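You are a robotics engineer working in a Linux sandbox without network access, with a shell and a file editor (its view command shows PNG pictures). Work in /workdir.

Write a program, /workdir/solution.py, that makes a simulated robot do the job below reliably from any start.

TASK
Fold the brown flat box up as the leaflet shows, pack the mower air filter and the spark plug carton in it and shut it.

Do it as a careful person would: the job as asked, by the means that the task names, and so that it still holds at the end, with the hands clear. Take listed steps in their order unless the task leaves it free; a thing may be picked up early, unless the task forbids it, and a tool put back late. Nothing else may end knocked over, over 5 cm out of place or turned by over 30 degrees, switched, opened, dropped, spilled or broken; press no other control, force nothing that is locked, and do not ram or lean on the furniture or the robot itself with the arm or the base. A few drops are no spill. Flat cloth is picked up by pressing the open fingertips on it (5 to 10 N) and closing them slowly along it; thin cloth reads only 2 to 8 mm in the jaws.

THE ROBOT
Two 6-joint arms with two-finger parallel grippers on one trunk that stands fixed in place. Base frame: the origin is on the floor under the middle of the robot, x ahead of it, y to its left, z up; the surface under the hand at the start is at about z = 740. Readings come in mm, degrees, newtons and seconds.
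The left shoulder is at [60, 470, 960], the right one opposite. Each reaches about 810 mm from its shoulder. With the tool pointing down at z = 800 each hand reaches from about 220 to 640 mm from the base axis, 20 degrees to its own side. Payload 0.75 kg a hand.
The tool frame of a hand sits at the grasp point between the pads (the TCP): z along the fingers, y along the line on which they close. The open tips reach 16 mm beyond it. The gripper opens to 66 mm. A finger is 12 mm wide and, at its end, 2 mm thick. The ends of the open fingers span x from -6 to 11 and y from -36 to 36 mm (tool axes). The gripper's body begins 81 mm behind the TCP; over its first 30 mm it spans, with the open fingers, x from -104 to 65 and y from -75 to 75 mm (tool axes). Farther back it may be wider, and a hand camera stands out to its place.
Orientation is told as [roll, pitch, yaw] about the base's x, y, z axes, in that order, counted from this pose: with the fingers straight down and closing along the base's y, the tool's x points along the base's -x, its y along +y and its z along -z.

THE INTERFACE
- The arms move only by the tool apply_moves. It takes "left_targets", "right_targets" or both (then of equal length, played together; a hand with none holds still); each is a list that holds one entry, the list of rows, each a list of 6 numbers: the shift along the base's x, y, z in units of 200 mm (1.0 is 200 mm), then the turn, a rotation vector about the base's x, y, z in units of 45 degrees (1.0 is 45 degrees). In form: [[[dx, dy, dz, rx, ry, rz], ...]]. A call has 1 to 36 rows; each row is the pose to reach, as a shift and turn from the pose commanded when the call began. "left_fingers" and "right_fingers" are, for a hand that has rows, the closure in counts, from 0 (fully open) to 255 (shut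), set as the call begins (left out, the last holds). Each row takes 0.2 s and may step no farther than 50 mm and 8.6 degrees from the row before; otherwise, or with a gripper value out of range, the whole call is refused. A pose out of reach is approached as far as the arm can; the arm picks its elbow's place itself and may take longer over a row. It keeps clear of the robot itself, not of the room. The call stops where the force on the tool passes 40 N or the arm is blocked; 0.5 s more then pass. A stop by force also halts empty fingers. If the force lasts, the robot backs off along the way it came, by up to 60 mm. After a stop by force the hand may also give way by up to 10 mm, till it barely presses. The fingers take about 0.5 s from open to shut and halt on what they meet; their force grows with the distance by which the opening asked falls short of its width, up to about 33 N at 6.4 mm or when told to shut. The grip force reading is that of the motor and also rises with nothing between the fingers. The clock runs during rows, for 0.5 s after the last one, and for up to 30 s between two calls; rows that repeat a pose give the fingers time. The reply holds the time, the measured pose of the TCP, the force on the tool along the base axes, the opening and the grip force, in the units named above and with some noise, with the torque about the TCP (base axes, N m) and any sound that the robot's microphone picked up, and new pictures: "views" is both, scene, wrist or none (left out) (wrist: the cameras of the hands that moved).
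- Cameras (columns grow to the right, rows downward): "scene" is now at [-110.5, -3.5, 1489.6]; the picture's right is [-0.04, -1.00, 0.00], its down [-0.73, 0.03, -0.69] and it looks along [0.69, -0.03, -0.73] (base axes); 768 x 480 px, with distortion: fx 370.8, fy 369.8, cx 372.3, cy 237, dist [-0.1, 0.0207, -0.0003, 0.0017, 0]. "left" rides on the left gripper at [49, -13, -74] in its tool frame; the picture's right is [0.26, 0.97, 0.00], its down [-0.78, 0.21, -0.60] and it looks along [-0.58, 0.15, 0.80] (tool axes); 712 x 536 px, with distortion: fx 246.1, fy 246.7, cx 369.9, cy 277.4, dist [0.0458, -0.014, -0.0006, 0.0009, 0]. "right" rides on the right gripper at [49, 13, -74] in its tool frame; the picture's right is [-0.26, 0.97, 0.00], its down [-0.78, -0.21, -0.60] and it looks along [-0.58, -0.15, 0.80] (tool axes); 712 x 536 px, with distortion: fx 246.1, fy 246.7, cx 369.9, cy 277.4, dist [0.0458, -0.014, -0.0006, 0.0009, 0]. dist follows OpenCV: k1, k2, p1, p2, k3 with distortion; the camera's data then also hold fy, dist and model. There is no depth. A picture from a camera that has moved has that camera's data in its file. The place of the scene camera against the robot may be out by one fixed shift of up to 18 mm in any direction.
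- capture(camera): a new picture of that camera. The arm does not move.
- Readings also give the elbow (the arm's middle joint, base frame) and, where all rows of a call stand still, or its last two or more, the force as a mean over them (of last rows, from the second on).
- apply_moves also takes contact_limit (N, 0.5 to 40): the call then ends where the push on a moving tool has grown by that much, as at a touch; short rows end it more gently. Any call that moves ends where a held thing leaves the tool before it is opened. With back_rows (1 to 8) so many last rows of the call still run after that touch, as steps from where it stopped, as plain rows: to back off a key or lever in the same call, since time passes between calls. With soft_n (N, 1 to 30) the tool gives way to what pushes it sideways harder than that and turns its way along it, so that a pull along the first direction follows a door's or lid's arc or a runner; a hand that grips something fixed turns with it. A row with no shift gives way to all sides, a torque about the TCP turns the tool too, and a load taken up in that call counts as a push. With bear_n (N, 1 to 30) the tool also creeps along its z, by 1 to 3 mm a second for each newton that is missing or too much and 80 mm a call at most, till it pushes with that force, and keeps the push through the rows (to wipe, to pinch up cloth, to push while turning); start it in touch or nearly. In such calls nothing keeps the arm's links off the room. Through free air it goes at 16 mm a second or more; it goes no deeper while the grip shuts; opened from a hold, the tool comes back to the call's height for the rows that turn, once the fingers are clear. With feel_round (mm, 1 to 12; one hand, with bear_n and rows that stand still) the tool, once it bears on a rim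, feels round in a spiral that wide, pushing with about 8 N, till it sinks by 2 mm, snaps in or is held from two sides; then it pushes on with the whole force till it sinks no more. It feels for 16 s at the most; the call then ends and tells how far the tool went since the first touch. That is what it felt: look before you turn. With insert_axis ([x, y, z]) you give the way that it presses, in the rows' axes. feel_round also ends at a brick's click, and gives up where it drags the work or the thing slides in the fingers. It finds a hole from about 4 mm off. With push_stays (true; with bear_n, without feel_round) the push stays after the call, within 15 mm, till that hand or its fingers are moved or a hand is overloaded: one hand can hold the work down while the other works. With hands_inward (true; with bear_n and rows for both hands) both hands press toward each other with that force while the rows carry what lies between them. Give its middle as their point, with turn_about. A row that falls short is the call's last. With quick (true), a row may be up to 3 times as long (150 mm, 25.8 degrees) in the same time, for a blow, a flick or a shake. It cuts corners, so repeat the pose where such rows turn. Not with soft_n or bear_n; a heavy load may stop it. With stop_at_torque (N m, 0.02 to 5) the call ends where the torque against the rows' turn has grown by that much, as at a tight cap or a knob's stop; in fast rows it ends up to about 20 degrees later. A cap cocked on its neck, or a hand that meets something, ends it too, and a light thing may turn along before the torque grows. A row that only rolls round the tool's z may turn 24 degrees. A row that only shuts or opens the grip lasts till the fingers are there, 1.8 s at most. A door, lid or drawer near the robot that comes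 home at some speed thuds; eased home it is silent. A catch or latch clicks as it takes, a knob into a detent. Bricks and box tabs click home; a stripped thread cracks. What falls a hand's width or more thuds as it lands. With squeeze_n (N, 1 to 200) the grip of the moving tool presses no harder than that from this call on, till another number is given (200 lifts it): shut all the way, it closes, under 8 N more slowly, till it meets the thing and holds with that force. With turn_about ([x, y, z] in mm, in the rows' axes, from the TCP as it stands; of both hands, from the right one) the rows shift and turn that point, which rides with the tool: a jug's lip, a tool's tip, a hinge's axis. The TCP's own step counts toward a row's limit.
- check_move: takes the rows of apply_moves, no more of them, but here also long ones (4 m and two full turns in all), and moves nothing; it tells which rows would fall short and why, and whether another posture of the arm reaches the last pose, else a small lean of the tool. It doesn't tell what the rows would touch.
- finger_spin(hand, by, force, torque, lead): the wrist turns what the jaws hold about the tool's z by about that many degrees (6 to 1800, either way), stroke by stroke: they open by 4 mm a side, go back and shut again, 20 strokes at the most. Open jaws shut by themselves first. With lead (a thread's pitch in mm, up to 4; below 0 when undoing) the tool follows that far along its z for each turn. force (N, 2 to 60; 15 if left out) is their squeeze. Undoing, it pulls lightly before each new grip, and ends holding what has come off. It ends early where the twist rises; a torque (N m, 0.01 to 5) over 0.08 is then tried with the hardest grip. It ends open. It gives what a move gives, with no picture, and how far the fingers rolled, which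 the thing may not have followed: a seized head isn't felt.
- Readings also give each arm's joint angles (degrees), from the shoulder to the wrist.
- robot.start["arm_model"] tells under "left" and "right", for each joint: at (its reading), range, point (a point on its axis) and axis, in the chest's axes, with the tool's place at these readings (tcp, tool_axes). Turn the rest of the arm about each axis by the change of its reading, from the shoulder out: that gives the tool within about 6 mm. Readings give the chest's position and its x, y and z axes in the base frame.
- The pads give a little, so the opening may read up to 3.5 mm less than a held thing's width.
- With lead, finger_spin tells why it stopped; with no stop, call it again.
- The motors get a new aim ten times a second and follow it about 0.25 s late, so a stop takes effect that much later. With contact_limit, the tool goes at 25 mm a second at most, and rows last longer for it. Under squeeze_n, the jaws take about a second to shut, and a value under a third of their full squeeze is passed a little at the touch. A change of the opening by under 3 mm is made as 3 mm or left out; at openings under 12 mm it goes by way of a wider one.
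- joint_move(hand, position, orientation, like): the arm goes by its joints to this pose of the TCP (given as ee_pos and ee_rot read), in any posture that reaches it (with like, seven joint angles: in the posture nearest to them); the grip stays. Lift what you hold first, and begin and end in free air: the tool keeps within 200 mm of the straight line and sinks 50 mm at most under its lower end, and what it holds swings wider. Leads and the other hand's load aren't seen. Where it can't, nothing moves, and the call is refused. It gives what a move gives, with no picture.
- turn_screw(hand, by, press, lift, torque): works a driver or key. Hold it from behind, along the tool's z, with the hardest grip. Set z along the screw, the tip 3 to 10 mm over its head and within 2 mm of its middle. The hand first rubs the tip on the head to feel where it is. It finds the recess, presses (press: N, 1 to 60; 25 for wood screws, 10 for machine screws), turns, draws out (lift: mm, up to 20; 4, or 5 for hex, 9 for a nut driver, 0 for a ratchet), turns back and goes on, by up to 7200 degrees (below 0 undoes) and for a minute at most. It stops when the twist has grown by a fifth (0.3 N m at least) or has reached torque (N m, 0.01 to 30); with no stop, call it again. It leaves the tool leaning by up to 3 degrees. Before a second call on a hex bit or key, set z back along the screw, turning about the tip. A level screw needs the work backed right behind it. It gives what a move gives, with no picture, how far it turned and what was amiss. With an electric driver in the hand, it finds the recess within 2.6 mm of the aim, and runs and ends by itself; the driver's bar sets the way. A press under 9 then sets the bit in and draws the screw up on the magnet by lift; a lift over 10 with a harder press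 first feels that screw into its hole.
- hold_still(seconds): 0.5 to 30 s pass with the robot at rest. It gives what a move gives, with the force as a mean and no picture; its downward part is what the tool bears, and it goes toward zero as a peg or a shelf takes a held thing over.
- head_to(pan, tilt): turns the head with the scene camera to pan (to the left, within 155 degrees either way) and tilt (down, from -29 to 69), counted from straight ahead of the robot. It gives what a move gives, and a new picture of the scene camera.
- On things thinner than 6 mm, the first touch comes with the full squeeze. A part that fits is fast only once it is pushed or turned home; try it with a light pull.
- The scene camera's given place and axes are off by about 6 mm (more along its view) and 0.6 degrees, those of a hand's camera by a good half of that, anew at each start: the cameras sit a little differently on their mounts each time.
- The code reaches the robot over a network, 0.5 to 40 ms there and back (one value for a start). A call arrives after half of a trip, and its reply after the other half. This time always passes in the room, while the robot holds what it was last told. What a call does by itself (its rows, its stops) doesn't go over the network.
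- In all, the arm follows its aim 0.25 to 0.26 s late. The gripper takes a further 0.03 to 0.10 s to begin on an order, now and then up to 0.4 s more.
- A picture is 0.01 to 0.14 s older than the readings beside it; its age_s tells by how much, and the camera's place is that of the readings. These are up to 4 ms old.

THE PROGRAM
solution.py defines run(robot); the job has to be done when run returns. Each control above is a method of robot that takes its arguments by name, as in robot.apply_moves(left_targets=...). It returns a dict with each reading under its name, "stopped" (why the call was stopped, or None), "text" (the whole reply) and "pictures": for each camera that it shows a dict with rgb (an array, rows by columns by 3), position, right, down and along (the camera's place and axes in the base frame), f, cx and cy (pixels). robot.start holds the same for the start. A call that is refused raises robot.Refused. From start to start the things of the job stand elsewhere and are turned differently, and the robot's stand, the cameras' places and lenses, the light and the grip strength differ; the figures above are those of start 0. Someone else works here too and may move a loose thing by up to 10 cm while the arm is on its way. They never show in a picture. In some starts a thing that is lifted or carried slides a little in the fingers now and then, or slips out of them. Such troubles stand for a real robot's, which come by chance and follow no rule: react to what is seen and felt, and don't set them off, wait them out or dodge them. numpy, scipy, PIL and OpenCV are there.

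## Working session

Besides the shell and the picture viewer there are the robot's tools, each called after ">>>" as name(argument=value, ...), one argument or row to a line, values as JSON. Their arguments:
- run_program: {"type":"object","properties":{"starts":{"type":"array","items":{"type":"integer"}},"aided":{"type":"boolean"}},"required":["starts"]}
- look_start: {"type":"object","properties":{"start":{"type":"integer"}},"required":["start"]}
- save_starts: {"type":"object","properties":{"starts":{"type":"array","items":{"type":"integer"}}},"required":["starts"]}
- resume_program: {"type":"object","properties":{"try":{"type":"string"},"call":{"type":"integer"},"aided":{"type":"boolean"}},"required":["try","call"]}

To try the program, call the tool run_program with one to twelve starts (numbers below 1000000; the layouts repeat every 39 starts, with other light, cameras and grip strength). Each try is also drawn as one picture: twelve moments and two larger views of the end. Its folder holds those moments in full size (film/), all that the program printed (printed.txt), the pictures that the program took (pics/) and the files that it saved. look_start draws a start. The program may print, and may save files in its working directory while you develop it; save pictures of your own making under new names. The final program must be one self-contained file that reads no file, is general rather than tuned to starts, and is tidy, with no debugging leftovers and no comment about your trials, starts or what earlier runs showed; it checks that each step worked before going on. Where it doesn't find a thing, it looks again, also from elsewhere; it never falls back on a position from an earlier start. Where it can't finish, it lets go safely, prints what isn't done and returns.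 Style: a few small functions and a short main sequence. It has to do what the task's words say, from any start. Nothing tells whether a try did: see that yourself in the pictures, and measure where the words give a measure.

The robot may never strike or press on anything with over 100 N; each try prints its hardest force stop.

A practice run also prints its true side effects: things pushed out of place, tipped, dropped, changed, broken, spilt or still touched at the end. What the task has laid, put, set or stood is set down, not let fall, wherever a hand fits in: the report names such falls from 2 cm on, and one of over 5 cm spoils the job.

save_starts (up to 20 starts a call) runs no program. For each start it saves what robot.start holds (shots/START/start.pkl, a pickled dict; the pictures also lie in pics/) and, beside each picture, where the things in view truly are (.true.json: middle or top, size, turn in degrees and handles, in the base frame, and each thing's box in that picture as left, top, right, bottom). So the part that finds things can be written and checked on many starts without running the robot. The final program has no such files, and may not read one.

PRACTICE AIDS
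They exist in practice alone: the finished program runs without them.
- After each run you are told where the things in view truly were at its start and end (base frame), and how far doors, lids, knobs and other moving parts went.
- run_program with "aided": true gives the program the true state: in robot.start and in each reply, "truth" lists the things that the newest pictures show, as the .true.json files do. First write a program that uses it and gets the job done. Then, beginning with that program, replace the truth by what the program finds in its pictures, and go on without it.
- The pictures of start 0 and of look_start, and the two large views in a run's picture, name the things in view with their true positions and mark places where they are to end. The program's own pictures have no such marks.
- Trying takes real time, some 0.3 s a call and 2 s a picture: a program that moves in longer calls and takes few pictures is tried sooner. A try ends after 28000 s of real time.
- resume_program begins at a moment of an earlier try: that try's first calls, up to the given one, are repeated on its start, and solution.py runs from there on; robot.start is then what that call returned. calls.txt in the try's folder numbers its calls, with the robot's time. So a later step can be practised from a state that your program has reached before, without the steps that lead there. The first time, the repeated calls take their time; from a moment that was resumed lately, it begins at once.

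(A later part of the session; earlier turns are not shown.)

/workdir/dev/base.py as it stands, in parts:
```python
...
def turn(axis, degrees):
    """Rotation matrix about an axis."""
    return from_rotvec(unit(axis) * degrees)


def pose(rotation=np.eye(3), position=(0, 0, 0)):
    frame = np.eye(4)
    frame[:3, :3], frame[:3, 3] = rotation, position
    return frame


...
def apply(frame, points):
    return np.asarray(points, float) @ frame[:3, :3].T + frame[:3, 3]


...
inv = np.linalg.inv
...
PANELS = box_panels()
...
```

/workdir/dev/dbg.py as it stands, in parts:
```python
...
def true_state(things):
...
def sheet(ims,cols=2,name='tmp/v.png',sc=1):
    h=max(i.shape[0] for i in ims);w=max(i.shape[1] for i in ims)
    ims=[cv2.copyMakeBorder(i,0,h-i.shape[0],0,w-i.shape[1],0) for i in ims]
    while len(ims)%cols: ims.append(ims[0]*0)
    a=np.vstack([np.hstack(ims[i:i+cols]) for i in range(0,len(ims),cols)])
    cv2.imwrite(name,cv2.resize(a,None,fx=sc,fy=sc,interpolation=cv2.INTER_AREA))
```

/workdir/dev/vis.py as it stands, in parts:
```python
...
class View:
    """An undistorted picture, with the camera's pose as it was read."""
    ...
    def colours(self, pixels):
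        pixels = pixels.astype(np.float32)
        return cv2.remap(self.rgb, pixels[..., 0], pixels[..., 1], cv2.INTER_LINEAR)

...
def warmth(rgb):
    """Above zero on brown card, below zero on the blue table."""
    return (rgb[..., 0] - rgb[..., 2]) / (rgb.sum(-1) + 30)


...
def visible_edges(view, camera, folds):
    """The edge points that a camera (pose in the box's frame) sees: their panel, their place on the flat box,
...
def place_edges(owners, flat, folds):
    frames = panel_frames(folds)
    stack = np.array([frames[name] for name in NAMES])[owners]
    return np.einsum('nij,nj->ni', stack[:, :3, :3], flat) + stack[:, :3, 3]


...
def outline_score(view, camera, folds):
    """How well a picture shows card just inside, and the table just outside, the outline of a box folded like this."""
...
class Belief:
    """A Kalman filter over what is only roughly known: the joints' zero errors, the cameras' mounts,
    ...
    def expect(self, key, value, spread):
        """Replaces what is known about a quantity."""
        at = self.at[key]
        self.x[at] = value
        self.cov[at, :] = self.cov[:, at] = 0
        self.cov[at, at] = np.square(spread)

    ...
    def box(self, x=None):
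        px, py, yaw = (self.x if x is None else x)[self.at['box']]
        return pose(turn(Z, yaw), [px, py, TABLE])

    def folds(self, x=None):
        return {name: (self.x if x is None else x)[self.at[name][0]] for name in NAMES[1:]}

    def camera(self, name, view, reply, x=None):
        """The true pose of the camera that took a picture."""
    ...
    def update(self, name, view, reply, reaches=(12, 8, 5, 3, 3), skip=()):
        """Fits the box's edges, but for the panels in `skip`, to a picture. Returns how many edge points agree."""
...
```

View /workdir/tmp/v.png

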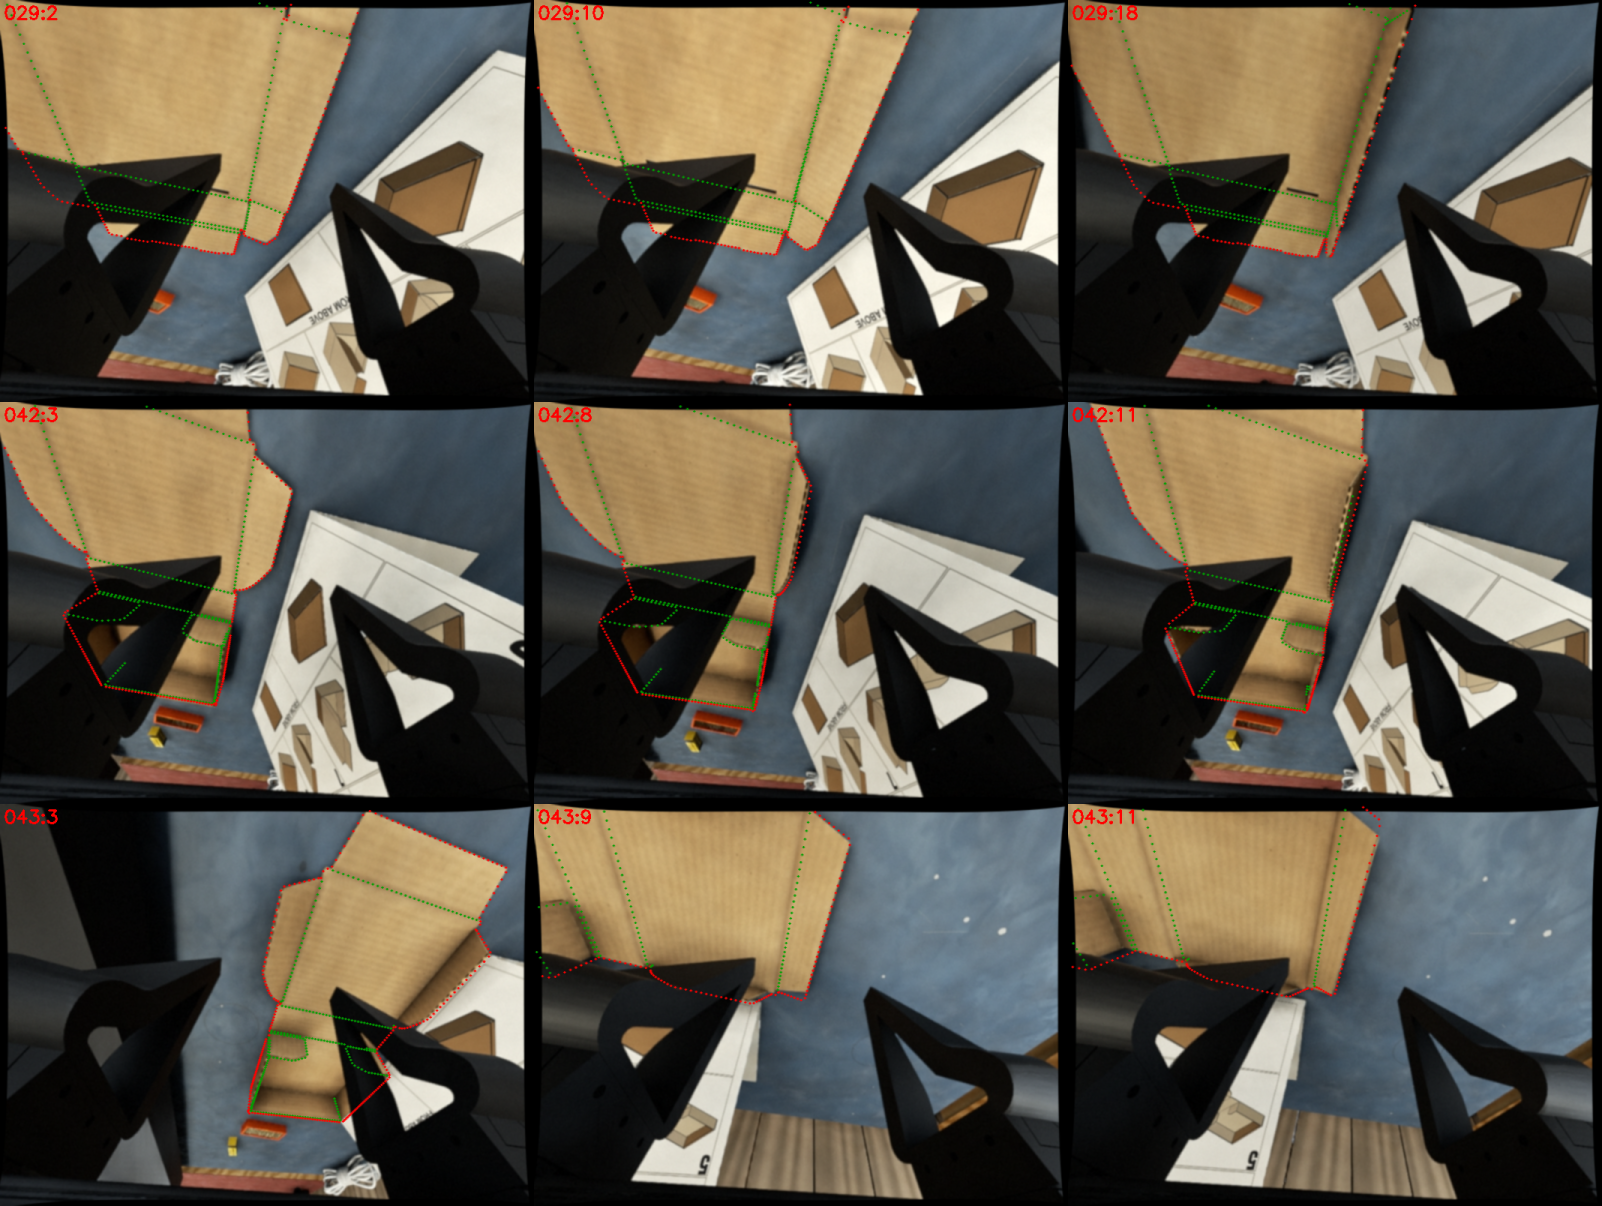

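```bash
cd /workdir && for i in 17 18 19 20 21 22; do echo "--- e$i"; cat dev/e$i.py; done; for r in 038 040 041; do echo == $r; cut -c1-200 runs/${r}_start4/log.txt | grep -v "^l tips" | tail -32; done
```

```text
--- e17
def main(rig):
    load_state(rig,'/workdir/runs/036_start4/state_e.pkl')
    hold_down(rig, 'left', (0, 35), 45, 20)
    raise_front(rig)
    roll_front(rig)
    save_state(rig,'g')
--- e18
def said(rig): note('   said',[l for l in rig.reply['text'].splitlines() if l.split(':')[0] not in rig.reply and 'joints allow' not in l and 'stops so far' not in l])
def main(rig):
    load_state(rig,'/workdir/runs/038_start4/state_f.pkl')
    arm, box = rig.arms['right'], shifted(rig.belief.box(),Y*1.5)
    rig.C=box
    def at(point, lean=45, opening=66):
        return box @ placed(tool_frame([0, sind(lean), -cosd(lean)], Y), PAD + Y * opening / 2, point)
    lift_off(rig, 'left')
    rig.swing('left', raised(rig.arms['left'].goal()), park('left'))
    for upper in (110, 125, 140, 152):
        point = chain_point(90, upper, 9)
        opening = point[1] + 85
        arm.contact = tip(opening, 1)
        rig.move('right', at(point, 0, opening), fingers=opening, squeeze_n=200, speed=6, press=12)
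        peek(rig, 'right')
    save_state(rig,'f2')
    tool=at([0, -78, 12], 0, 0)
    rig.move('right', tool, fingers=0, speed=6, press=5);said(rig)
    peek(rig, 'right')
    arm.contact=PAD
    for a in (-6,6,-6,6,0):
        rig.move('right', about(apply(tool,PAD),X,a)@tool, speed=6, press=5);said(rig)
        peek(rig, 'right')
    rig.move('right', arm.goal(), fingers=50, free=False)
    peek(rig, 'right')
--- e19
def said(rig): note('   said',[l for l in rig.reply['text'].splitlines() if l.split(':')[0] not in rig.reply and 'joints allow' not in l and 'stops so far' not in l])
def main(rig):
    load_state(rig,'/workdir/runs/039_start4/state_f2.pkl')
    arm=rig.arms['right'];arm.read(rig.robot.start);arm.restart();arm.contact=PAD
    T=arm.tool();p=apply(T,PAD)
    T=about(p,X,-3)@T
    for sq,f in ((30,12),(30,25),(20,25),(14,25),(10,25),(30,25)):
        rig.move('right', T, fingers=0, squeeze_n=sq, **bearing(f));said(rig)
        rig.robot.hold_still(seconds=2)
        peek(rig, 'right',f'{sq} {f}')
    for a in (-8,0):
        rig.move('right', about(p,X,a)@T, speed=6, **bearing(20));said(rig)
        peek(rig, 'right')
    rig.move('right', arm.goal(), fingers=50, free=False);said(rig)
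    peek(rig, 'right')
--- e20
def said(rig): note('   said',[l for l in rig.reply['text'].splitlines() if not l.startswith(('left','right','chest','head','clock','stops so'))])
def main(rig):
    load_state(rig,'/workdir/runs/039_start4/state_f2.pkl')
    arm=rig.arms['right'];arm.read(rig.robot.start);arm.restart();arm.contact=PAD
    T=shifted(arm.tool(),Z*4)
    rig.move('right', T, free=False);said(rig)
    for w in (16,24,40):
        rig.move('right', T, fingers=w, free=False);said(rig)
        peek(rig, 'right')
    rig.move('right', shifted(T,[0,-20,90]), free=False);said(rig)
    peek(rig,'right');peek(rig,'scene')
--- e21
def main(rig):
    load_state(rig,'/workdir/runs/039_start4/state_f2.pkl')
    for arm in rig.arms.values(): arm.read(rig.robot.start);arm.restart()
    rig.swing('right',raised(rig.arms['right'].goal()),park('right'))
    o=peek(rig);cheat(rig,o)
    carry_box(rig,378,110,0)
    save_state(rig,'h')
    crease_up(rig,'wing+',221,41.3,86)
    save_state(rig,'i')
--- e22
def main(rig):
    load_state(rig,'/workdir/runs/042_start4/state_i.pkl')
    crease_up(rig,'wing-',221,41.3,88)
    save_state(rig,'j')
    crease_up(rig,'flap',0,40.8,101)
    save_state(rig,'k')
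== 038
r tips [   9.3 -187.8   77.2] [   9.  -141.5  124.3] z [  0.7  40.9 -40.2] err [5.1 1.9 2.3] P 0 F [ 5.  6. -4.] w 66.1 0.1 t 595.4
PEEK 1  595.4 [309.0, 122.0, 741.0] 1 t0 front=37.5 rim=5.9 inner=1.3 side+=79.9 front ear+=88.4 back ear+=88.9 side-=80.7 front ear-=89.7 back ear-=89.2
r tips [   5.8 -196.5   19.8] [   5.6 -149.9   66.4] z [  0.   40.5 -40.5] err [ 1.9 -1.4  0.1] P 0 F [-3. -5.  3.] w 65.9 0.0 t 597.7
r tips [   5.9 -116.9   48.8] [  6.2 -70.2  95.3] z [  0.7  40.4 -40.6] err [ 2.1 -0.1  0.7] P 0 F [-4. -7.  3.] w 65.9 0.0 t 601.0
PEEK 2  601.0 [309.0, 122.0, 741.0] 1 t0 front=90.7 rim=11.3 inner=5.2 side+=79.9 front ear+=91.6 back ear+=88.9 side-=80.7 front ear-=91.5 back ear-=89.2
r tips [   6.3 -109.9   45.4] [  6.7 -59.4  87.6] z [  0.4  36.8 -44. ] err [ 2.6 -2.1 -0.9] P 4 F [-2. -7.  4.] w 65.9 0.0 t 602.4
PEEK 3  602.4 [309.0, 122.0, 741.0] 1 t0 front=93.0 rim=18.4 inner=10.6 side+=79.8 front ear+=106.4 back ear+=88.9 side-=80.4 front ear-=107.9 back ear-=89.2
r tips [   6.1 -103.3   41.4] [  6.7 -47.5  77. ] z [  0.4  30.8 -48.3] err [ 2.5 -0.1  0.3] P 8 F [-2. -6.  6.] w 66.1 0.0 t 603.9
PEEK 4  603.9 [309.0, 122.0, 741.0] 1 t0 front=92.9 rim=37.1 inner=13.4 side+=79.8 front ear+=106.8 back ear+=88.9 side-=80.0 front ear-=107.5 back ear-=89.2
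r tips [   5.2 -103.6   36.4] [  6.  -42.6  61.9] z [  0.6  22.1 -52.9] err [ 1.6  0.1 -0.7] P 11 F [-1. -4.  7.] w 66.1 0.1 t 605.4
PEEK 5  605.4 [309.0, 122.0, 741.0] 1 t0 front=91.4 rim=61.0 inner=13.3 side+=82.3 front ear+=104.3 back ear+=88.9 side-=82.3 front ear-=104.3 back ear-=89.2
r tips [   5.4 -107.4   34.4] [  5.9 -42.4  46.5] z [  0.4  10.4 -56.3] err [ 1.7  0.6 -1.8] P 12 F [-3. -6.  7.] w 66.1 0.1 t 607.2
PEEK 6  607.2 [309.0, 122.0, 741.0] 1 t0 front=89.7 rim=84.6 inner=13.5 side+=89.9 front ear+=104.1 back ear+=88.9 side-=89.9 front ear-=104.5 back ear-=89.2
STATE f calls 26 clock 607.2
r tips [  6.1 -86.4  36.7] [  6.3 -45.6  42.6] z [  0.1   8.2 -56.7] err [ 2.3 -3.1  2.4] P 12 F [ -7. -17.  13.] w 41.2 1.0 t 608.7
PEEK 7  608.7 [309.0, 122.0, 741.0] 1 t0 front=84.6 rim=92.1 inner=16.1 side+=91.7 front ear+=98.2 back ear+=88.9 side-=91.7 front ear-=98.5 back ear-=89.2
r tips [  6.3 -85.6  36.8] [  6.5 -45.1  41.5] z [  0.4   6.6 -56.9] err [ 2.5 -0.6  8.8] P 12 F [ -8. -18.  18.] w 40.7 10.9 t 610.0
PEEK 8  610.0 [309.0, 122.0, 741.0] 1 t0 front=85.0 rim=89.4 inner=20.8 side+=91.7 front ear+=98.1 back ear+=88.9 side-=91.7 front ear-=98.3 back ear-=89.2
r tips [  7.  -80.5  28.6] [  7.1 -48.6  29.1] z [  0.6   0.8 -57.3] err [3.1 3.1 3.3] P 9 F [-1. -3.  7.] w 31.9 0.4 t 619.5
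PEEK 9  619.5 [310.0, 127.0, 741.0] 1 t0 front=87.8 rim=92.3 inner=43.2 side+=90.4 front ear+=90.4 back ear+=88.9 side-=90.4 front ear-=90.3 back ear-=89.2
stopped stopped in row 4 (right hand): the held thing left the tool; the commanded pose is now the measured one
r tips [  5.3 -81.2  22.8] [  5.4 -58.9  23.1] z [  0.3   0.7 -57.3] err [1.5 2.4 3.7] P 4 F [-2. -4.  3.] w 22.3 3.0 t 622.9
PEEK 10  622.9 [309.0, 124.0, 741.0] 1 t0 front=88.7 rim=97.0 inner=56.8 side+=90.0 front ear+=89.5 back ear+=88.9 side-=90.0 front ear-=89.5 back ear-=89.2
r tips [  6.2 -80.5  23.1] [  6.2 -62.9  23.5] z [  0.7   1.3 -57.3] err [2.2 5.9 6.3] P 0 F [ 5. 14. -2.] w 17.6 27.3 t 624.0
[]
PEEK 11  624.0 [310.0, 125.0, 742.0] 1 t0 front=88.8 rim=93.1 inner=67.5 side+=89.9 front ear+=89.5 back ear+=88.8 side-=89.9 front ear-=89.5 back ear-=89.2
r tips [  6.8 -86.2  24.8] [  6.8 -56.3  25.5] z [  0.7   1.4 -57.3] err [2.8 6.3 8.2] P 0 F [-0.  1. -2.] w 29.9 0.8 t 625.1
PEEK 12  625.1 [310.0, 121.0, 742.0] 1 t0 front=88.0 rim=91.4 inner=51.2 side+=89.3 front ear+=89.5 back ear+=88.8 side-=89.3 front ear-=89.5 back ear-=89.2
r tips [  7.9 -90.4 112.3] [  8.  -59.8 112.7] z [  0.4   0.7 -57.3] err [4.  2.7 2.5] P 0 F [-1. -2. -4.] w 30.6 2.6 t 627.3
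LOOK 13 right 0  [309.3 120.1   0.6] rim=4 inner=-1 side+=80 front ear+=88 back ear+=89 side-=81 front ear-=90 back ear-=89 | TRUE [312.0, 107.0, 807.0] 1 t14 front=86.4 rim=82.7 inner=49.3 back=1.8 l
  cheat 0 [312. 107.   1.]
STATE g calls 43 clock 627.3
== 040
r tips [  9.2 -71.1  30. ] [  9.2 -62.8  30. ] z [  1.2  -0.4 -57.3] err [-0.4 -0.7 -0.2] P 12 F [-0. -3. 16.] w 8.3 29.9 t 632.7
   said []
PEEK 0 30 12 632.7 [311.0, 135.0, 742.0] 1 t0 front=89.9 rim=72.1 inner=108.0 side+=88.4 back ear+=88.8 side-=88.4 front ear-=89.6 back ear-=89.2
r tips [  9.1 -71.1  29. ] [  9.2 -62.5  28.9] z [  1.3  -0.5 -57.3] err [-0.5 -0.5 -1.3] P 25 F [ 7. 13. 35.] w 8.6 29.9 t 636.5
   said []
PEEK 1 30 25 636.5 [311.0, 135.0, 742.0] 1 t0 front=89.8 rim=80.8 inner=99.7 side+=88.8 back ear+=88.8 side-=88.8 front ear-=89.6 back ear-=89.2
r tips [  8.7 -71.9  28.9] [  8.7 -63.3  28.8] z [  1.2  -0.8 -57.3] err [-0.9 -1.2 -1.4] P 25 F [-0. -1. 25.] w 8.6 19.5 t 640.0
   said []
PEEK 2 20 25 640.0 [311.0, 135.0, 742.0] 1 t0 front=89.6 rim=81.0 inner=99.4 side+=88.8 back ear+=88.8 side-=88.8 front ear-=89.6 back ear-=89.2
r tips [  8.1 -72.4  25.7] [  8.1 -63.4  25.6] z [  1.2  -0.8 -57.3] err [-1.5 -1.5 -4.6] P 25 F [ 5.  9. 23.] w 9.0 13.4 t 643.4
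   said []
PEEK 3 14 25 643.4 [311.0, 134.0, 742.0] 1 t0 front=89.6 rim=81.0 inner=99.4 side+=88.8 back ear+=88.8 side-=88.8 front ear-=89.6 back ear-=89.2
r tips [  5.1 -76.3   1.8] [  5.2 -66.9   1.4] z [  0.7  -2.  -57.3] err [ -4.3  -4.9 -28.7] P 25 F [-4. -6. 22.] w 9.4 8.9 t 646.9
   said []
PEEK 4 10 25 646.9 [311.0, 131.0, 741.0] 1 t0 front=90.3 rim=81.9 inner=98.5 side+=88.9 back ear+=88.7 side-=88.9 front ear-=89.8 back ear-=89.1
r tips [  5.3 -75.6   1.6] [  5.3 -67.    1.3] z [  0.6  -2.2 -57.3] err [ -4.1  -4.6 -28.8] P 25 F [ -9. -16.  28.] w 8.6 29.4 t 650.3
   said []
PEEK 5 30 25 650.3 [311.0, 131.0, 741.0] 1 t0 front=90.5 rim=81.9 inner=98.5 side+=88.9 back ear+=88.7 side-=88.9 front ear-=90.0 back ear-=89.1
Traceback: limit [64.7 65.5 33.1 -1.1 82.1 64.9] [65.1 72.3 19.4 -2.2 91.4 64.9] [319.3  57.1 786.1]
Traceback (most recent call last):
  File "solution.py", line 1049, in run
    try: main(rig)
         ~~~~^^^^^
  File "solution.py", line 996, in main
    rig.move('right', about(p,X,a)@T, speed=6, **bearing(20));said(rig)
    ~~~~~~~~^^^^^^^^^^^^^^^^^^^^^^^^^^^^^^^^^^^^^^^^^^^^^^^^^
  File "solution.py", line 648, in move
    raise Trouble(f'the {hand} arm cannot follow its path')
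<run_path>.Trouble: the right arm cannot follow its path

== 041
r tips [  3.1 -79.8   2.1] [  3.2 -71.3   1.7] z [  0.1  -3.  -57.2] err [-2.1 -4.3 -3.4] P 0 F [ 8. 14.  4.] w 8.5 29.9 t 654.0
   said []
r tips [  3.2 -84.5   2.7] [  3.3 -68.    1.8] z [  0.1  -3.1 -57.2] err [-2.1 -5.  -3.1] P 0 F [ 4. 10.  2.] w 16.6 0.6 t 654.9
   said []
PEEK 0  654.9 [308.0, 129.0, 741.0] 1 t0 front=89.5 rim=81.4 inner=97.7 side+=88.9 front ear+=89.6 back ear+=88.7 side-=88.9 back ear-=89.1
r tips [  3.3 -89.1   3.1] [  3.3 -64.7   1.8] z [  0.   -3.3 -57.2] err [-2.  -5.6 -2.9] P 0 F [-1. -1.  1.] w 24.5 0.1 t 656.0
   said []
PEEK 1  656.0 [309.0, 131.0, 742.0] 1 t0 front=89.5 rim=81.4 inner=97.7 side+=88.9 front ear+=89.6 back ear+=88.7 side-=88.9 back ear-=89.1
r tips [  3.6 -97.2   3.9] [  3.8 -57.2   1.7] z [  0.   -3.2 -57.2] err [-1.6 -5.9 -2.5] P 0 F [ 5. 10.  6.] w 40.1 0.1 t 657.2
   said []
PEEK 2  657.2 [309.0, 136.0, 741.0] 1 t0 front=89.5 rim=81.4 inner=97.7 side+=88.9 front ear+=89.6 back ear+=88.7 side-=88.9 back ear-=89.1
r tips [  -0.1 -122.7   75.5] [  0.  -82.4  72.2] z [ -0.8  -4.6 -57.1] err [ -4.9 -10.8 -21.5] P 0 F [ 4. 10. -2.] w 40.5 0.2 t 659.3
   said []
PEEK 3  659.3 [307.0, 120.0, 742.0] 1 t0 front=89.5 rim=81.4 inner=97.6 side+=88.9 front ear+=89.6 back ear+=88.7 side-=88.9 back ear-=89.1
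PEEK 4  659.3 [307.0, 120.0, 742.0] 1 t0 front=89.5 rim=81.4 inner=97.6 side+=88.9 front ear+=89.6 back ear+=88.7 side-=88.9 back ear-=89.1
```

```bash
cd /workdir && python3 - <<'E'
import sys,json;sys.path.insert(0,'dev')
from dbg import *
others={}
for s in range(39):
    T={}
    for c in ('scene','left','right'):
        for t in json.load(open(f'shots/{s}/pics/000_{c}.true.json'))['things']: T[t['name']]=t
    b=T['brown flat box'];f=T['mower air filter'];k=T['spark plug carton'];l=T['leaflet']
    B=pose(turn(Z,b['yaw']),[*b['centre'][:2],0]);P=apply(B,np.vstack([np.c_[p[3],np.zeros(len(p[3]))] for p in PANELS.values()]))
    def ymax(t,L,W): return t['centre'][1]+abs(np.sin(np.radians(t['yaw'])))*L/2+abs(np.cos(np.radians(t['yaw'])))*W/2
    def reach(t):
        d=np.array(t['centre'][:2])-[60,-470];a=(np.degrees(np.arctan2(d[1],d[0]))-t['yaw']+90)%180-90
        return f"{np.linalg.norm(d):.0f}/{a:.0f}"
    print(s,b['centre'][:2],round(b['yaw']),'x',P[:,0].min().round(),P[:,0].max().round(),'F',f['centre'][:2],round(f['yaw']),reach(f),round(ymax(f,110,52)),'C',k['centre'][:2],round(k['yaw']),reach(k),round(ymax(k,88,22)),'L',l['centre'][:2],round(l['yaw']))
    for n,t in T.items():
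        if not n.startswith('brown') and n not in('mower air filter','spark plug carton','leaflet'): others.setdefault(n,[]).append(t['centre'][:2])
for n,v in others.items(): v=np.array(v);print(n,len(v),v.min(0),v.max(0))
print(f,k)
E
```

```text
Traceback (most recent call last):
  File "<stdin>", line 8, in <module>
KeyError: 'leaflet'
```

```bash
cd /workdir && python3 - <<'E'
import sys,json;sys.path.insert(0,'dev')
from dbg import *
others={}
for s in range(39):
    T={}
    for c in ('scene','left','right'):
        for t in json.load(open(f'shots/{s}/pics/000_{c}.true.json'))['things']: T[t['name']]=t
    b=T['brown flat box'];f=T['mower air filter'];k=T['spark plug carton'];l=T.get('leaflet',dict(centre=[0,0],yaw=0))
    B=pose(turn(Z,b['yaw']),[*b['centre'][:2],0]);P=apply(B,np.vstack([np.c_[p[3],np.zeros(len(p[3]))] for p in PANELS.values()]))
    def ymax(t,L,W): return t['centre'][1]+abs(np.sin(np.radians(t['yaw'])))*L/2+abs(np.cos(np.radians(t['yaw'])))*W/2
    def reach(t):
        d=np.array(t['centre'][:2])-[60,-470];a=(np.degrees(np.arctan2(d[1],d[0]))-t['yaw']+90)%180-90
        return f"{np.linalg.norm(d):.0f}/{a:.0f}"
    i=lambda t:'%d,%d,%d'%(*t['centre'][:2],t['yaw'])
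    print(s,i(b),'x',int(P[:,0].min()),int(P[:,0].max()),'F',i(f),reach(f),round(ymax(f,110,52)),'C',i(k),reach(k),round(ymax(k,88,22)),'L',i(l))
    for n,t in T.items():
        if not n.startswith('brown') and n not in('mower air filter','spark plug carton','leaflet'): others.setdefault(n,[]).append(t['centre'][:2])
for n,v in others.items(): v=np.array(v);print(n,len(v),v.min(0),v.max(0))
print(f,k)
E
cut -c1-200 runs/039_start4/log.txt | grep -v "^l tips" | grep -v "said \[\]" | tail -32
```

```text
0 329,146,19 x 122 498 F 343,-204,54 388/-11 -144 C 496,-172,-91 528/-55 -128 L 0,0,0
1 383,195,2 x 239 526 F 464,-156,149 512/69 -105 C 269,-52,90 467/-27 -8 L 0,0,0
2 392,81,23 x 171 565 F 446,-226,77 457/-45 -167 C 325,-197,-41 380/87 -160 L 0,0,0
3 431,70,29 x 192 610 F 643,-135,-83 672/-67 -77 C 343,-189,-89 399/-46 -145 L 0,0,0
4 303,89,20 x 93 473 F 387,-162,-9 449/52 -128 C 323,-303,-81 312/-67 -258 L 635,157,-86
5 342,196,29 x 103 521 F 410,-107,-73 504/-61 -47 C 297,-127,-179 417/54 -115 L 640,102,-94
6 339,129,35 x 84 523 F 542,-98,-34 609/72 -46 C 369,-225,145 394/73 -191 L 663,208,-92
7 391,110,2 x 247 534 F 510,-188,-15 531/47 -149 C 377,-115,13 476/35 -94 L 0,0,0
8 399,126,-10 x 241 570 F 492,-189,15 515/18 -150 C 328,-219,-158 367/21 -192 L 0,0,0
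9 319,85,27 x 86 496 F 553,-159,-129 583/-19 -100 C 384,-216,173 412/45 -200 L 0,0,0
10 430,237,14 x 242 593 F 404,-150,3 470/40 -121 C 396,-37,-176 548/48 -23 L 0,0,0
11 352,88,-5 x 203 502 F 343,-278,153 342/61 -230 C 341,-179,36 405/10 -144 L 610,28,-88
12 361,162,6 x 206 511 F 579,-130,106 620/-73 -70 C 475,-115,-133 546/-6 -75 L 0,0,0
13 418,196,9 x 250 573 F 435,-179,122 475/-84 -119 C 311,-158,27 400/24 -128 L 0,0,0
14 354,114,-15 x 189 545 F 466,-150,58 517/-20 -90 C 301,-147,-177 403/50 -134 L 0,0,0
15 408,246,16 x 212 573 F 333,-150,124 421/-74 -90 C 310,-24,-10 511/71 -6 L 0,0,0
16 450,197,11 x 274 608 F 615,-124,-84 654/-64 -67 C 463,-118,29 535/12 -87 L 0,0,0
17 436,63,-1 x 293 578 F 310,-307,108 298/-75 -247 C 468,-246,68 465/-39 -201 L 0,0,0
18 360,61,-1 x 217 502 F 563,-129,94 608/-60 -72 C 367,-234,146 387/72 -200 L 0,0,0
19 455,212,11 x 279 613 F 493,-66,143 592/80 -12 C 347,-91,-104 475/-23 -46 L 0,0,0
20 346,64,17 x 146 513 F 467,-205,-112 486/-35 -144 C 294,-251,-153 320/16 -221 L 0,0,0
21 462,165,-8 x 308 625 F 355,-94,161 478/71 -52 C 502,-179,151 529/62 -148 L 0,0,0
22 399,81,12 x 219 559 F 425,-201,-102 453/-42 -142 C 338,-306,-118 323/-31 -262 L 0,0,0
23 391,222,2 x 247 534 F 448,-196,41 475/-6 -140 C 306,-149,-179 404/52 -137 L 0,0,0
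24 422,206,17 x 222 589 F 500,-153,95 542/-59 -96 C 314,-35,-157 504/37 -8 L 0,0,0
25 381,101,18 x 178 549 F 513,-179,126 538/87 -119 C 344,-223,106 376/-65 -178 L 0,0,0
26 327,145,28 x 91 505 F 495,-190,-6 517/39 -158 C 366,-116,158 468/71 -89 L 651,261,-90
27 436,105,3 x 291 580 F 484,-247,-113 479/-39 -186 C 373,-165,48 437/-4 -125 L 0,0,0
28 420,160,4 x 273 566 F 460,-182,152 493/64 -133 C 340,-144,-68 430/-63 -99 L 0,0,0
29 385,104,-33 x 201 634 F 467,-210,155 483/58 -163 C 309,-168,-173 391/43 -152 L 0,0,0
30 331,191,-19 x 161 537 F 515,-109,-141 581/-1 -54 C 350,-41,179 518/57 -29 L 635,277,-93
31 261,80,10 x 89 418 F 444,-126,46 516/-4 -68 C 342,-314,-72 322/-79 -269 L 671,186,-101
32 351,-9,22 x 134 523 F 505,-251,-115 496/-39 -190 C 294,-255,153 318/70 -225 L 0,0,0
33 381,98,7 x 221 533 F 511,-191,162 530/50 -149 C 367,-178,-71 424/-65 -133 L 0,0,0
34 285,38,-14 x 121 472 F 409,-241,-155 417/8 -194 C 307,-240,80 338/-37 -195 L 624,62,-93
35 399,118,-10 x 241 570 F 489,-144,-6 539/43 -112 C 402,-239,9 413/25 -221 L 0,0,0
36 414,175,6 x 259 564 F 352,-60,-21 503/76 -16 C 444,-81,-84 547/-51 -36 L 0,0,0
37 445,82,-4 x 298 591 F 323,-275,23 327/14 -230 C 477,-244,70 474/-42 -199 L 0,0,0
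38 349,74,15 x 157 513 F 522,-163,-54 555/88 -103 C 376,-250,92 385/-57 -206 L 0,0,0
hank of rope 1 [ 750. -400.] [ 750. -400.]
{'name': 'mower air filter', 'centre': [522.0, -163.0, 750.0], 'size': [110.0, 52.0, 20.0], 'yaw': -54.0, 'tilt': 0, 'foot_top_z': [740.0, 760.0], 'box': [371, 246, 434, 307]} {'name': 'spark plug carton', 'centre': [376.0, -250.0, 751.0], 'size': [88.0, 22.0, 22.0], 'yaw': 92.0, 'tilt': 0, 'foot_top_z': [740.0, 762.0], 'box': [294, 197, 355, 232]}
r tips [  7.8 -82.4  41.8] [  7.9 -36.1  42.5] z [  0.4   0.8 -57.3] err [3.9 2.  3.7] P 12 F [ -4. -10.  12.] w 46.3 0.0 t 616.6
PEEK 0  616.6 [312.0, 132.0, 741.0] 1 t0 front=87.4 rim=91.9 inner=14.0 side+=91.6 front ear+=99.5 back ear+=88.9 side-=91.6 front ear-=100.4 back ear-=89.2
r tips [  7.7 -78.9  40.4] [  7.9 -37.5  41.1] z [  0.7   1.  -57.3] err [ 3.8  5.2 11.4] P 12 F [-0.  0. 15.] w 41.4 0.0 t 617.9
PEEK 1  617.9 [311.0, 130.0, 741.0] 1 t0 front=87.6 rim=90.1 inner=18.3 side+=91.6 front ear+=99.3 back ear+=88.9 side-=91.6 front ear-=99.8 back ear-=89.2
r tips [  7.8 -78.   39.3] [  7.9 -38.2  40.6] z [  1.1   1.9 -57.3] err [ 3.7  8.3 18.2] P 12 F [ 3.  8. 16.] w 39.8 11.2 t 619.2
PEEK 2  619.2 [312.0, 130.0, 741.0] 1 t0 front=87.7 rim=89.4 inner=20.1 side+=91.6 front ear+=98.9 back ear+=88.9 side-=91.6 front ear-=99.1 back ear-=89.2
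r tips [  8.2 -75.7  36.9] [  8.4 -42.3  38.4] z [  1.2   2.6 -57.2] err [ 4.2 10.4 20.7] P 12 F [ 4.  9. 15.] w 33.5 10.3 t 620.9
PEEK 3  620.9 [311.0, 132.0, 741.0] 1 t0 front=88.3 rim=83.6 inner=34.3 side+=91.6 front ear+=97.8 back ear+=88.9 side-=91.6 front ear-=97.9 back ear-=89.2
STATE f2 calls 10 clock 620.9
r tips [  8.7 -72.   31.2] [  8.7 -57.2  32. ] z [  1.5   3.1 -57.2] err [ 4.5 12.5 19.6] P 5 F [ 5. 14. 10.] w 14.8 29.7 t 622.2
PEEK 4  622.2 [311.0, 135.0, 742.0] 1 t0 front=88.7 rim=94.6 inner=65.4 side+=90.0 front ear+=89.5 back ear+=88.8 side-=90.0 front ear-=89.5 back ear-=89.2
r tips [  8.4 -73.8  31.1] [  8.5 -58.   30.2] z [  1.   -3.1 -57.2] err [ 4.4 11.3 18.7] P 5 F [ -5. -11.  13.] w 15.8 29.3 t 623.8
PEEK 5  623.8 [311.0, 134.0, 741.0] 1 t0 front=88.8 rim=94.7 inner=65.3 side+=89.9 front ear+=89.5 back ear+=88.8 side-=90.0 front ear-=89.5 back ear-=89.2
r tips [  8.9 -72.5  31.4] [  8.9 -61.8  33. ] z [  1.4   8.6 -56.6] err [ 4.7 10.1 20.1] P 5 F [ 4.  5. 11.] w 10.8 29.9 t 625.7
PEEK 6  625.7 [311.0, 134.0, 742.0] 1 t1 front=89.2 rim=72.8 inner=99.3 back=-1.1 side+=88.6 front ear+=89.5 back ear+=88.8 side-=88.6 front ear-=89.5 back ear-=89.2
r tips [  8.8 -72.1  31.1] [  8.8 -60.9  30.5] z [  1.1  -3.1 -57.2] err [ 4.7 10.7 18.8] P 5 F [ -5. -12.  15.] w 11.2 30.3 t 627.6
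PEEK 7  627.6 [311.0, 134.0, 741.0] 1 t0 front=90.5 rim=70.4 inner=101.9 side+=88.2 front ear+=91.2 back ear+=88.8 side-=88.2 front ear-=91.2 back ear-=89.2
r tips [  9.8 -73.   30.1] [  9.8 -64.7  31.3] z [  1.2   8.1 -56.7] err [ 5.6  8.5 18.6] P 5 F [ 2.  5. 11.] w 8.3 30.0 t 629.6
PEEK 8  629.6 [312.0, 136.0, 751.0] 1 t7 front=90.0 rim=69.1 inner=110.9 back=-1.4 side+=88.3 front ear+=89.6 back ear+=88.8 side-=88.3 front ear-=89.6 back ear-=89.2
r tips [  9.4 -70.6  30.2] [  9.4 -62.3  30.5] z [  1.3   2.6 -57.2] err [ 5.3 10.8 18.3] P 5 F [-3. -6. 12.] w 8.3 29.7 t 631.1
PEEK 9  631.1 [312.0, 137.0, 745.0] 1 t2 front=90.0 rim=70.2 inner=109.9 back=-1.4 side+=88.3 front ear+=89.6 back ear+=88.8 side-=88.3 front ear-=89.6 back ear-=89.2
r tips [  6.5 -96.3  17.3] [  6.6 -46.2  18.6] z [  0.7   1.4 -57.3] err [2.6 6.3 6. ] P 0 F [2. 2. 2.] w 50.2 0.4 t 632.3
PEEK 10  632.3 [312.0, 134.0, 742.0] 1 t0 front=87.6 rim=68.5 inner=83.7 side+=88.2 front ear+=89.4 back ear+=88.8 side-=88.2 front ear-=89.4 back ear-=89.2
```

```bash
cd /workdir && cat dev/e14.py dev/e15.py dev/e16.py; python3 - <<'E'
import sys,json;sys.path.insert(0,'dev')
from dbg import *
# colour statistics
rows=[]
for s in range(0,39,2):
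    st=pickle.load(open(f'shots/{s}/start.pkl','rb'))
    line=f'{s:2d} '
    for c in ('scene','left','right'):
        v=View(st['pictures'][c]);w=warmth(v.rgb);l=v.rgb.sum(-1);rgb=v.rgb
        card=(w>0.1)&(l>250)&(rgb[...,1]>0.65*rgb[...,0])&(rgb[...,2]>0.25*rgb[...,0]);tab=(w<-0.05)&(l>150);white=(l>520)&(abs(w)<0.07)
        f=lambda m:'(%4.2f %3.0f)'%(np.median(w[m]),np.median(l[m])) if m.sum()>200 else '(         )'
        line+=c[0]+' '+f(card)+f(tab)+f(white)+'  '
    print(line)
E
```

```text
def main(rig):
    load_state(rig,'/workdir/runs/022_start4/state_a.pkl')
    B=rig.belief.box();arm=rig.arms['left'];h='left'
    def F(): return np.array(rig.reply['left_contact_force'])
    def mean():
        o=rig.robot.hold_still(seconds=1);return np.array(o['left_contact_force']),o['left_grasp_force']
    for where,z in (([0,60],3),([175,160],0)):
        G=B@placed(tool_frame(-Z,X),tip(),[*where,z])
        rig.move(h,shifted(G,Z*50),fingers=66);rig.move(h,shifted(G,Z*5),settle=1.5)
        G=bear(rig,h,G,tip(),26)
        for w in (55,44,55,66):
            rig.move(h,G,press=26,fingers=w,squeeze_n=200);note('mean',w,*mean())
        rig.move(h,shifted(G,Z*50))
    G=B@placed(tool_frame(-Z,X),tip(),[0,60,3])
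    rig.move(h,shifted(G,Z*50),fingers=0);rig.move(h,shifted(G,Z*8))
    for P in (0,26):
        if P: G=bear(rig,h,G,tip(),P)
        for d in ([0,30],[0,0],[30,0],[0,0]):
            rig.move(h,shifted(G,[*d,0 if P else 8]),press=P,speed=3);note('drag',P,d,F(),*mean())
            if P: peek(rig,h)
    rig.move(h,shifted(G,Z*50))
def main(rig):
    load_state(rig,'/workdir/runs/035_start4/state_d.pkl')
    pinch(rig,'rim',4,54.2,0,6,36)
    watch(rig,'left')
    carry_box(rig,310,120,0)
    save_state(rig,'e')
    roll_front(rig)
    save_state(rig,'g')
def main(rig):
    load_state(rig,'/workdir/runs/032_start4/state_c.pkl')
    arm=rig.arms['left'];arm.read(rig.robot.start);arm.restart()
    c=arm.contact=tip(66,1);T=arm.tool();p=apply(T,c)
    def test(tag):
        rig.move('left',shifted(T,Z*14),speed=5,free=False);peek(rig,'left',tag);rig.move('left',T,speed=3,free=False)
    test('plain')
    rig.move('left',T,press=6)
    rig.move('left',*[about(p,X,a)@T for a in (5,10,15,10,5,0,-5,-10,-15,-10,-5,0)],press=6,speed=6)
    test('rock x')
    rig.move('left',T,press=6)
    rig.move('left',*[about(p,Y,a)@T for a in (-8,-16,-24)],press=6,speed=6);peek(rig,'left','upright')
    rig.move('left',*[about(p,Y,a)@T for a in (-16,-8,0)],press=6,speed=6)
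    test('rock y')
 0 s (0.12 450)(-0.14 306)(-0.01 668)  l (0.14 437)(-0.12 309)(0.00 669)  r (0.14 408)(-0.11 308)(0.01 677)  
 2 s (0.12 448)(-0.06 458)(0.02 713)  l (0.14 540)(-0.06 428)(0.02 733)  r (0.12 561)(-0.06 466)(0.01 697)  
 4 s (0.12 326)(-0.10 282)(0.01 615)  l (0.18 417)(-0.08 301)(0.02 638)  r (0.13 379)(-0.07 291)(0.02 641)  
 6 s (0.11 499)(-0.13 361)(-0.01 700)  l (0.11 510)(-0.13 378)(-0.00 704)  r (0.11 485)(-0.13 351)(-0.01 655)  
 8 s (0.14 413)(-0.09 307)(0.02 638)  l (0.14 462)(-0.09 345)(0.01 680)  r (0.16 458)(-0.07 360)(0.03 701)  
10 s (0.14 391)(-0.06 397)(0.03 691)  l (0.18 537)(-0.05 324)(0.05 708)  r (0.12 492)(-0.07 435)(0.00 760)  
12 s (0.13 373)(-0.09 361)(0.02 675)  l (0.16 436)(-0.07 333)(0.03 608)  r (0.14 456)(-0.07 379)(0.02 734)  
14 s (0.15 559)(-0.06 448)(0.00 562)  l (0.14 512)(-0.06 403)(0.02 711)  r (0.14 434)(-0.06 318)(0.03 637)  
16 s (0.13 439)(-0.10 459)(-0.00 607)  l (0.14 544)(-0.10 406)(0.01 756)  r (0.11 424)(-0.07 461)(0.01 602)  
18 s (0.12 498)(-0.13 367)(-0.00 688)  l (0.13 489)(-0.11 379)(0.01 688)  r (0.13 427)(-0.11 343)(0.01 617)  
20 s (0.14 463)(-0.09 362)(0.01 714)  l (0.17 453)(-0.08 343)(0.02 690)  r (0.13 341)(-0.07 324)(0.02 619)  
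22 s (0.14 405)(-0.09 341)(0.02 670)  l (0.13 467)(-0.12 321)(-0.01 650)  r (0.15 475)(-0.06 393)(0.03 733)  
24 s (0.12 467)(-0.14 335)(-0.01 652)  l (0.14 451)(-0.10 331)(0.01 633)  r (0.14 438)(-0.10 335)(0.01 670)  
26 s (0.12 379)(-0.11 332)(0.01 677)  l (0.16 552)(-0.08 392)(0.03 729)  r (0.13 474)(-0.11 330)(0.00 637)  
28 s (0.14 485)(-0.10 522)(0.05 575)  l (0.17 411)(-0.14 424)(-0.01 649)  r (0.13 477)(-0.10 480)(0.02 672)  
30 s (0.13 376)(-0.08 287)(0.02 672)  l (0.15 483)(-0.08 371)(0.02 697)  r (0.15 506)(-0.07 377)(0.00 756)  
32 s (0.16 497)(-0.07 351)(0.03 678)  l (0.16 503)(-0.08 376)(0.02 687)  r (0.14 392)(-0.07 373)(0.02 636)  
34 s (0.14 506)(-0.06 424)(0.01 749)  l (0.17 495)(-0.05 335)(0.04 668)  r (0.15 477)(-0.06 396)(0.01 737)  
36 s (0.13 397)(-0.06 438)(0.02 647)  l (0.15 537)(-0.06 422)(0.03 726)  r (0.12 449)(-0.06 446)(0.01 692)  
38 s (0.12 501)(-0.10 405)(0.01 735)  l (0.15 582)(-0.08 447)(0.00 761)  r (0.11 573)(-0.11 486)(0.00 729)  
```

```bash
cd /workdir && cat > dev/t16.py <<'E'
from dbg import *
import time
def support(view,camera,folds):
    owners, flat, normals, behind, _ = visible_edges(view, camera, folds)
    if not len(owners): return 0
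    pixels = view.pixels(apply(inv(camera), place_edges(owners, flat, folds)))
    rgb = view.colours(pixels[:, None] + normals[:, None] * np.array([-3.0,-1,1, 3.0])[:, None])
    warm,light=warmth(rgb),rgb.sum(-1)
    card, table = (warm > 0.06) & (light > 70), (warm < -0.02) & (light > 110)
    wrong = table[:, 0] | np.where(behind < 0, card[:, 3], table[:, 3])
    step=np.abs(np.log((light[:,1]+30)/(light[:,2]+30)))+WW*np.abs(warm[:,1]-warm[:,2])
    return float(np.where(wrong,-1,np.tanh(step/SC)*(card[:,0]|card[:,1])).sum())
data=[]
for run,items in (('029',{2:'side+',10:'side+',18:'side+'}),('032',{3:'side-',8:'side-'}),('035',{2:'front ear+',4:'back ear+',6:'front ear-',8:'back ear-'}),('042',{3:'wing+',5:'wing+',8:'wing+',11:'wing+'}),('043',{1:'wing-',3:'wing-',5:'wing-',7:'wing-',9:'flap',11:'flap',13:'flap',15:'flap'})):
    L=pickle.load(open(f'/workdir/runs/{run}_start4/log.pkl','rb'))
    for k,name in items.items():
        e=L[k];b=Belief();b.x,b.cov=[a.copy() for a in e.get('cheat',L[min(k+1,len(L)-1)]['after'])];o=e['reply'];v=View(o['pictures']['left'])
        B,f=true_state(o['truth'])
        for n,a in f.items(): b.expect(n,a,1e-3)
        b.expect('box',[*B[:2,3],np.degrees(np.arctan2(B[1,0],B[0,0]))],[2,2,1])
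        n=b.update('left',v,o,(8,5,3))
        data.append((run,k,name,f[name],v,inv(b.box())@b.camera('left',v,o),b.folds(),n))
A=np.arange(0,121,2.)
for WW,SC in ((2,0.15),(3,0.3)):
  print(WW,SC)
  for run,k,name,true,v,C,f,n in data:
    s=np.array([support(v,C,{**f,name:a}) for a in A]);s0=np.array([outline_score(v,C,{**f,name:a}) for a in A])
    far=np.abs(A-A[s.argmax()])>8
    print(run,k,name,n,'true',round(true),'new',A[s.argmax()],'margin %.1f'%(s.max()-s[far].max()),'second',A[far][s[far].argmax()],'old',A[s0.argmax()])
E
cd dev; time python3 t16.py
```

```text
2 0.15
029 2 side+ 83 true 10 new 18.0 margin 2.7 second 8.0 old 16.0
029 10 side+ 87 true 35 new 32.0 margin 14.7 second 8.0 old 34.0
029 18 side+ 68 true 83 new 84.0 margin 63.6 second 94.0 old 82.0
032 3 side- 82 true 8 new 14.0 margin 7.6 second 4.0 old 10.0
032 8 side- 88 true 30 new 32.0 margin 29.9 second 22.0 old 30.0
035 2 front ear+ 76 true 88 new 90.0 margin 6.5 second 100.0 old 104.0
035 4 back ear+ 64 true 89 new 108.0 margin 1.4 second 118.0 old 108.0
035 6 front ear- 72 true 90 new 90.0 margin 9.3 second 78.0 old 56.0
035 8 back ear- 118 true 89 new 106.0 margin 1.2 second 76.0 old 78.0
042 3 wing+ 85 true 9 new 4.0 margin 0.2 second 14.0 old 12.0
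042 5 wing+ 70 true 31 new 28.0 margin 11.0 second 18.0 old 24.0
042 8 wing+ 80 true 67 new 64.0 margin 39.5 second 54.0 old 62.0
042 11 wing+ 93 true 102 new 100.0 margin 17.2 second 116.0 old 100.0
043 1 wing- 191 true 10 new 0.0 margin 0.3 second 18.0 old 2.0
043 3 wing- 169 true 33 new 34.0 margin 23.4 second 24.0 old 32.0
043 5 wing- 122 true 80 new 78.0 margin 40.6 second 88.0 old 78.0
043 7 wing- 172 true 89 new 94.0 margin 16.1 second 108.0 old 90.0
043 9 flap 56 true 10 new 16.0 margin 2.5 second 6.0 old 6.0
043 11 flap 59 true 33 new 30.0 margin 35.0 second 20.0 old 28.0
043 13 flap 0 true 92 new 90.0 margin 29.6 second 120.0 old 90.0
043 15 flap 40 true 100 new 98.0 margin 17.1 second 120.0 old 100.0
3 0.3
029 2 side+ 83 true 10 new 16.0 margin 5.6 second 6.0 old 16.0
029 10 side+ 87 true 35 new 34.0 margin 15.6 second 24.0 old 34.0
029 18 side+ 68 true 83 new 84.0 margin 54.4 second 94.0 old 82.0
032 3 side- 82 true 8 new 14.0 margin 3.9 second 4.0 old 10.0
032 8 side- 88 true 30 new 30.0 margin 51.1 second 20.0 old 30.0
035 2 front ear+ 76 true 88 new 90.0 margin 6.5 second 100.0 old 104.0
035 4 back ear+ 64 true 89 new 108.0 margin 1.7 second 118.0 old 108.0
035 6 front ear- 72 true 90 new 90.0 margin 8.1 second 78.0 old 56.0
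035 8 back ear- 118 true 89 new 106.0 margin 0.7 second 76.0 old 78.0
042 3 wing+ 85 true 9 new 10.0 margin 0.7 second 0.0 old 12.0
042 5 wing+ 70 true 31 new 30.0 margin 8.4 second 20.0 old 24.0
042 8 wing+ 80 true 67 new 64.0 margin 39.7 second 54.0 old 62.0
042 11 wing+ 93 true 102 new 96.0 margin 16.1 second 116.0 old 100.0
043 1 wing- 191 true 10 new 12.0 margin 0.1 second 0.0 old 2.0
043 3 wing- 169 true 33 new 32.0 margin 26.3 second 22.0 old 32.0
043 5 wing- 122 true 80 new 78.0 margin 41.6 second 88.0 old 78.0
043 7 wing- 172 true 89 new 94.0 margin 13.4 second 108.0 old 90.0
043 9 flap 56 true 10 new 14.0 margin 2.0 second 4.0 old 6.0
043 11 flap 59 true 33 new 30.0 margin 35.4 second 20.0 old 28.0
043 13 flap 0 true 92 new 90.0 margin 27.4 second 120.0 old 90.0
043 15 flap 40 true 100 new 98.0 margin 21.6 second 120.0 old 100.0
real	0m47.873s
user	0m47.710s
sys	0m0.292s
```

```bash
cd /workdir && python3 - <<'E'
import sys,json;sys.path.insert(0,'dev')
from dbg import *
ims=[]
for s in (0,2,3,6,10,14,19,28,34,36):
    st=pickle.load(open(f'shots/{s}/start.pkl','rb'))
    for c in ('scene','right'):
        T={t['name']:t for t in json.load(open(f'shots/{s}/pics/000_{c}.true.json'))['things']}
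        rgb=st['pictures'][c]['rgb']
        for n in ('mower air filter','spark plug carton'):
            im=np.zeros((150,190,3),np.uint8)
            if n in T:
                l,t,r,b=T[n]['box'];w=(38,30) if c=='scene' else (76,60)
                p=cv2.getRectSubPix(np.ascontiguousarray(rgb),(2*w[0],2*w[1]),((l+r)/2,(t+b)/2));im=cv2.resize(p[...,::-1],(190,150),interpolation=cv2.INTER_CUBIC)
            ims.append(im)
sheet(ims,8)
E
```

```text
(no output)
```

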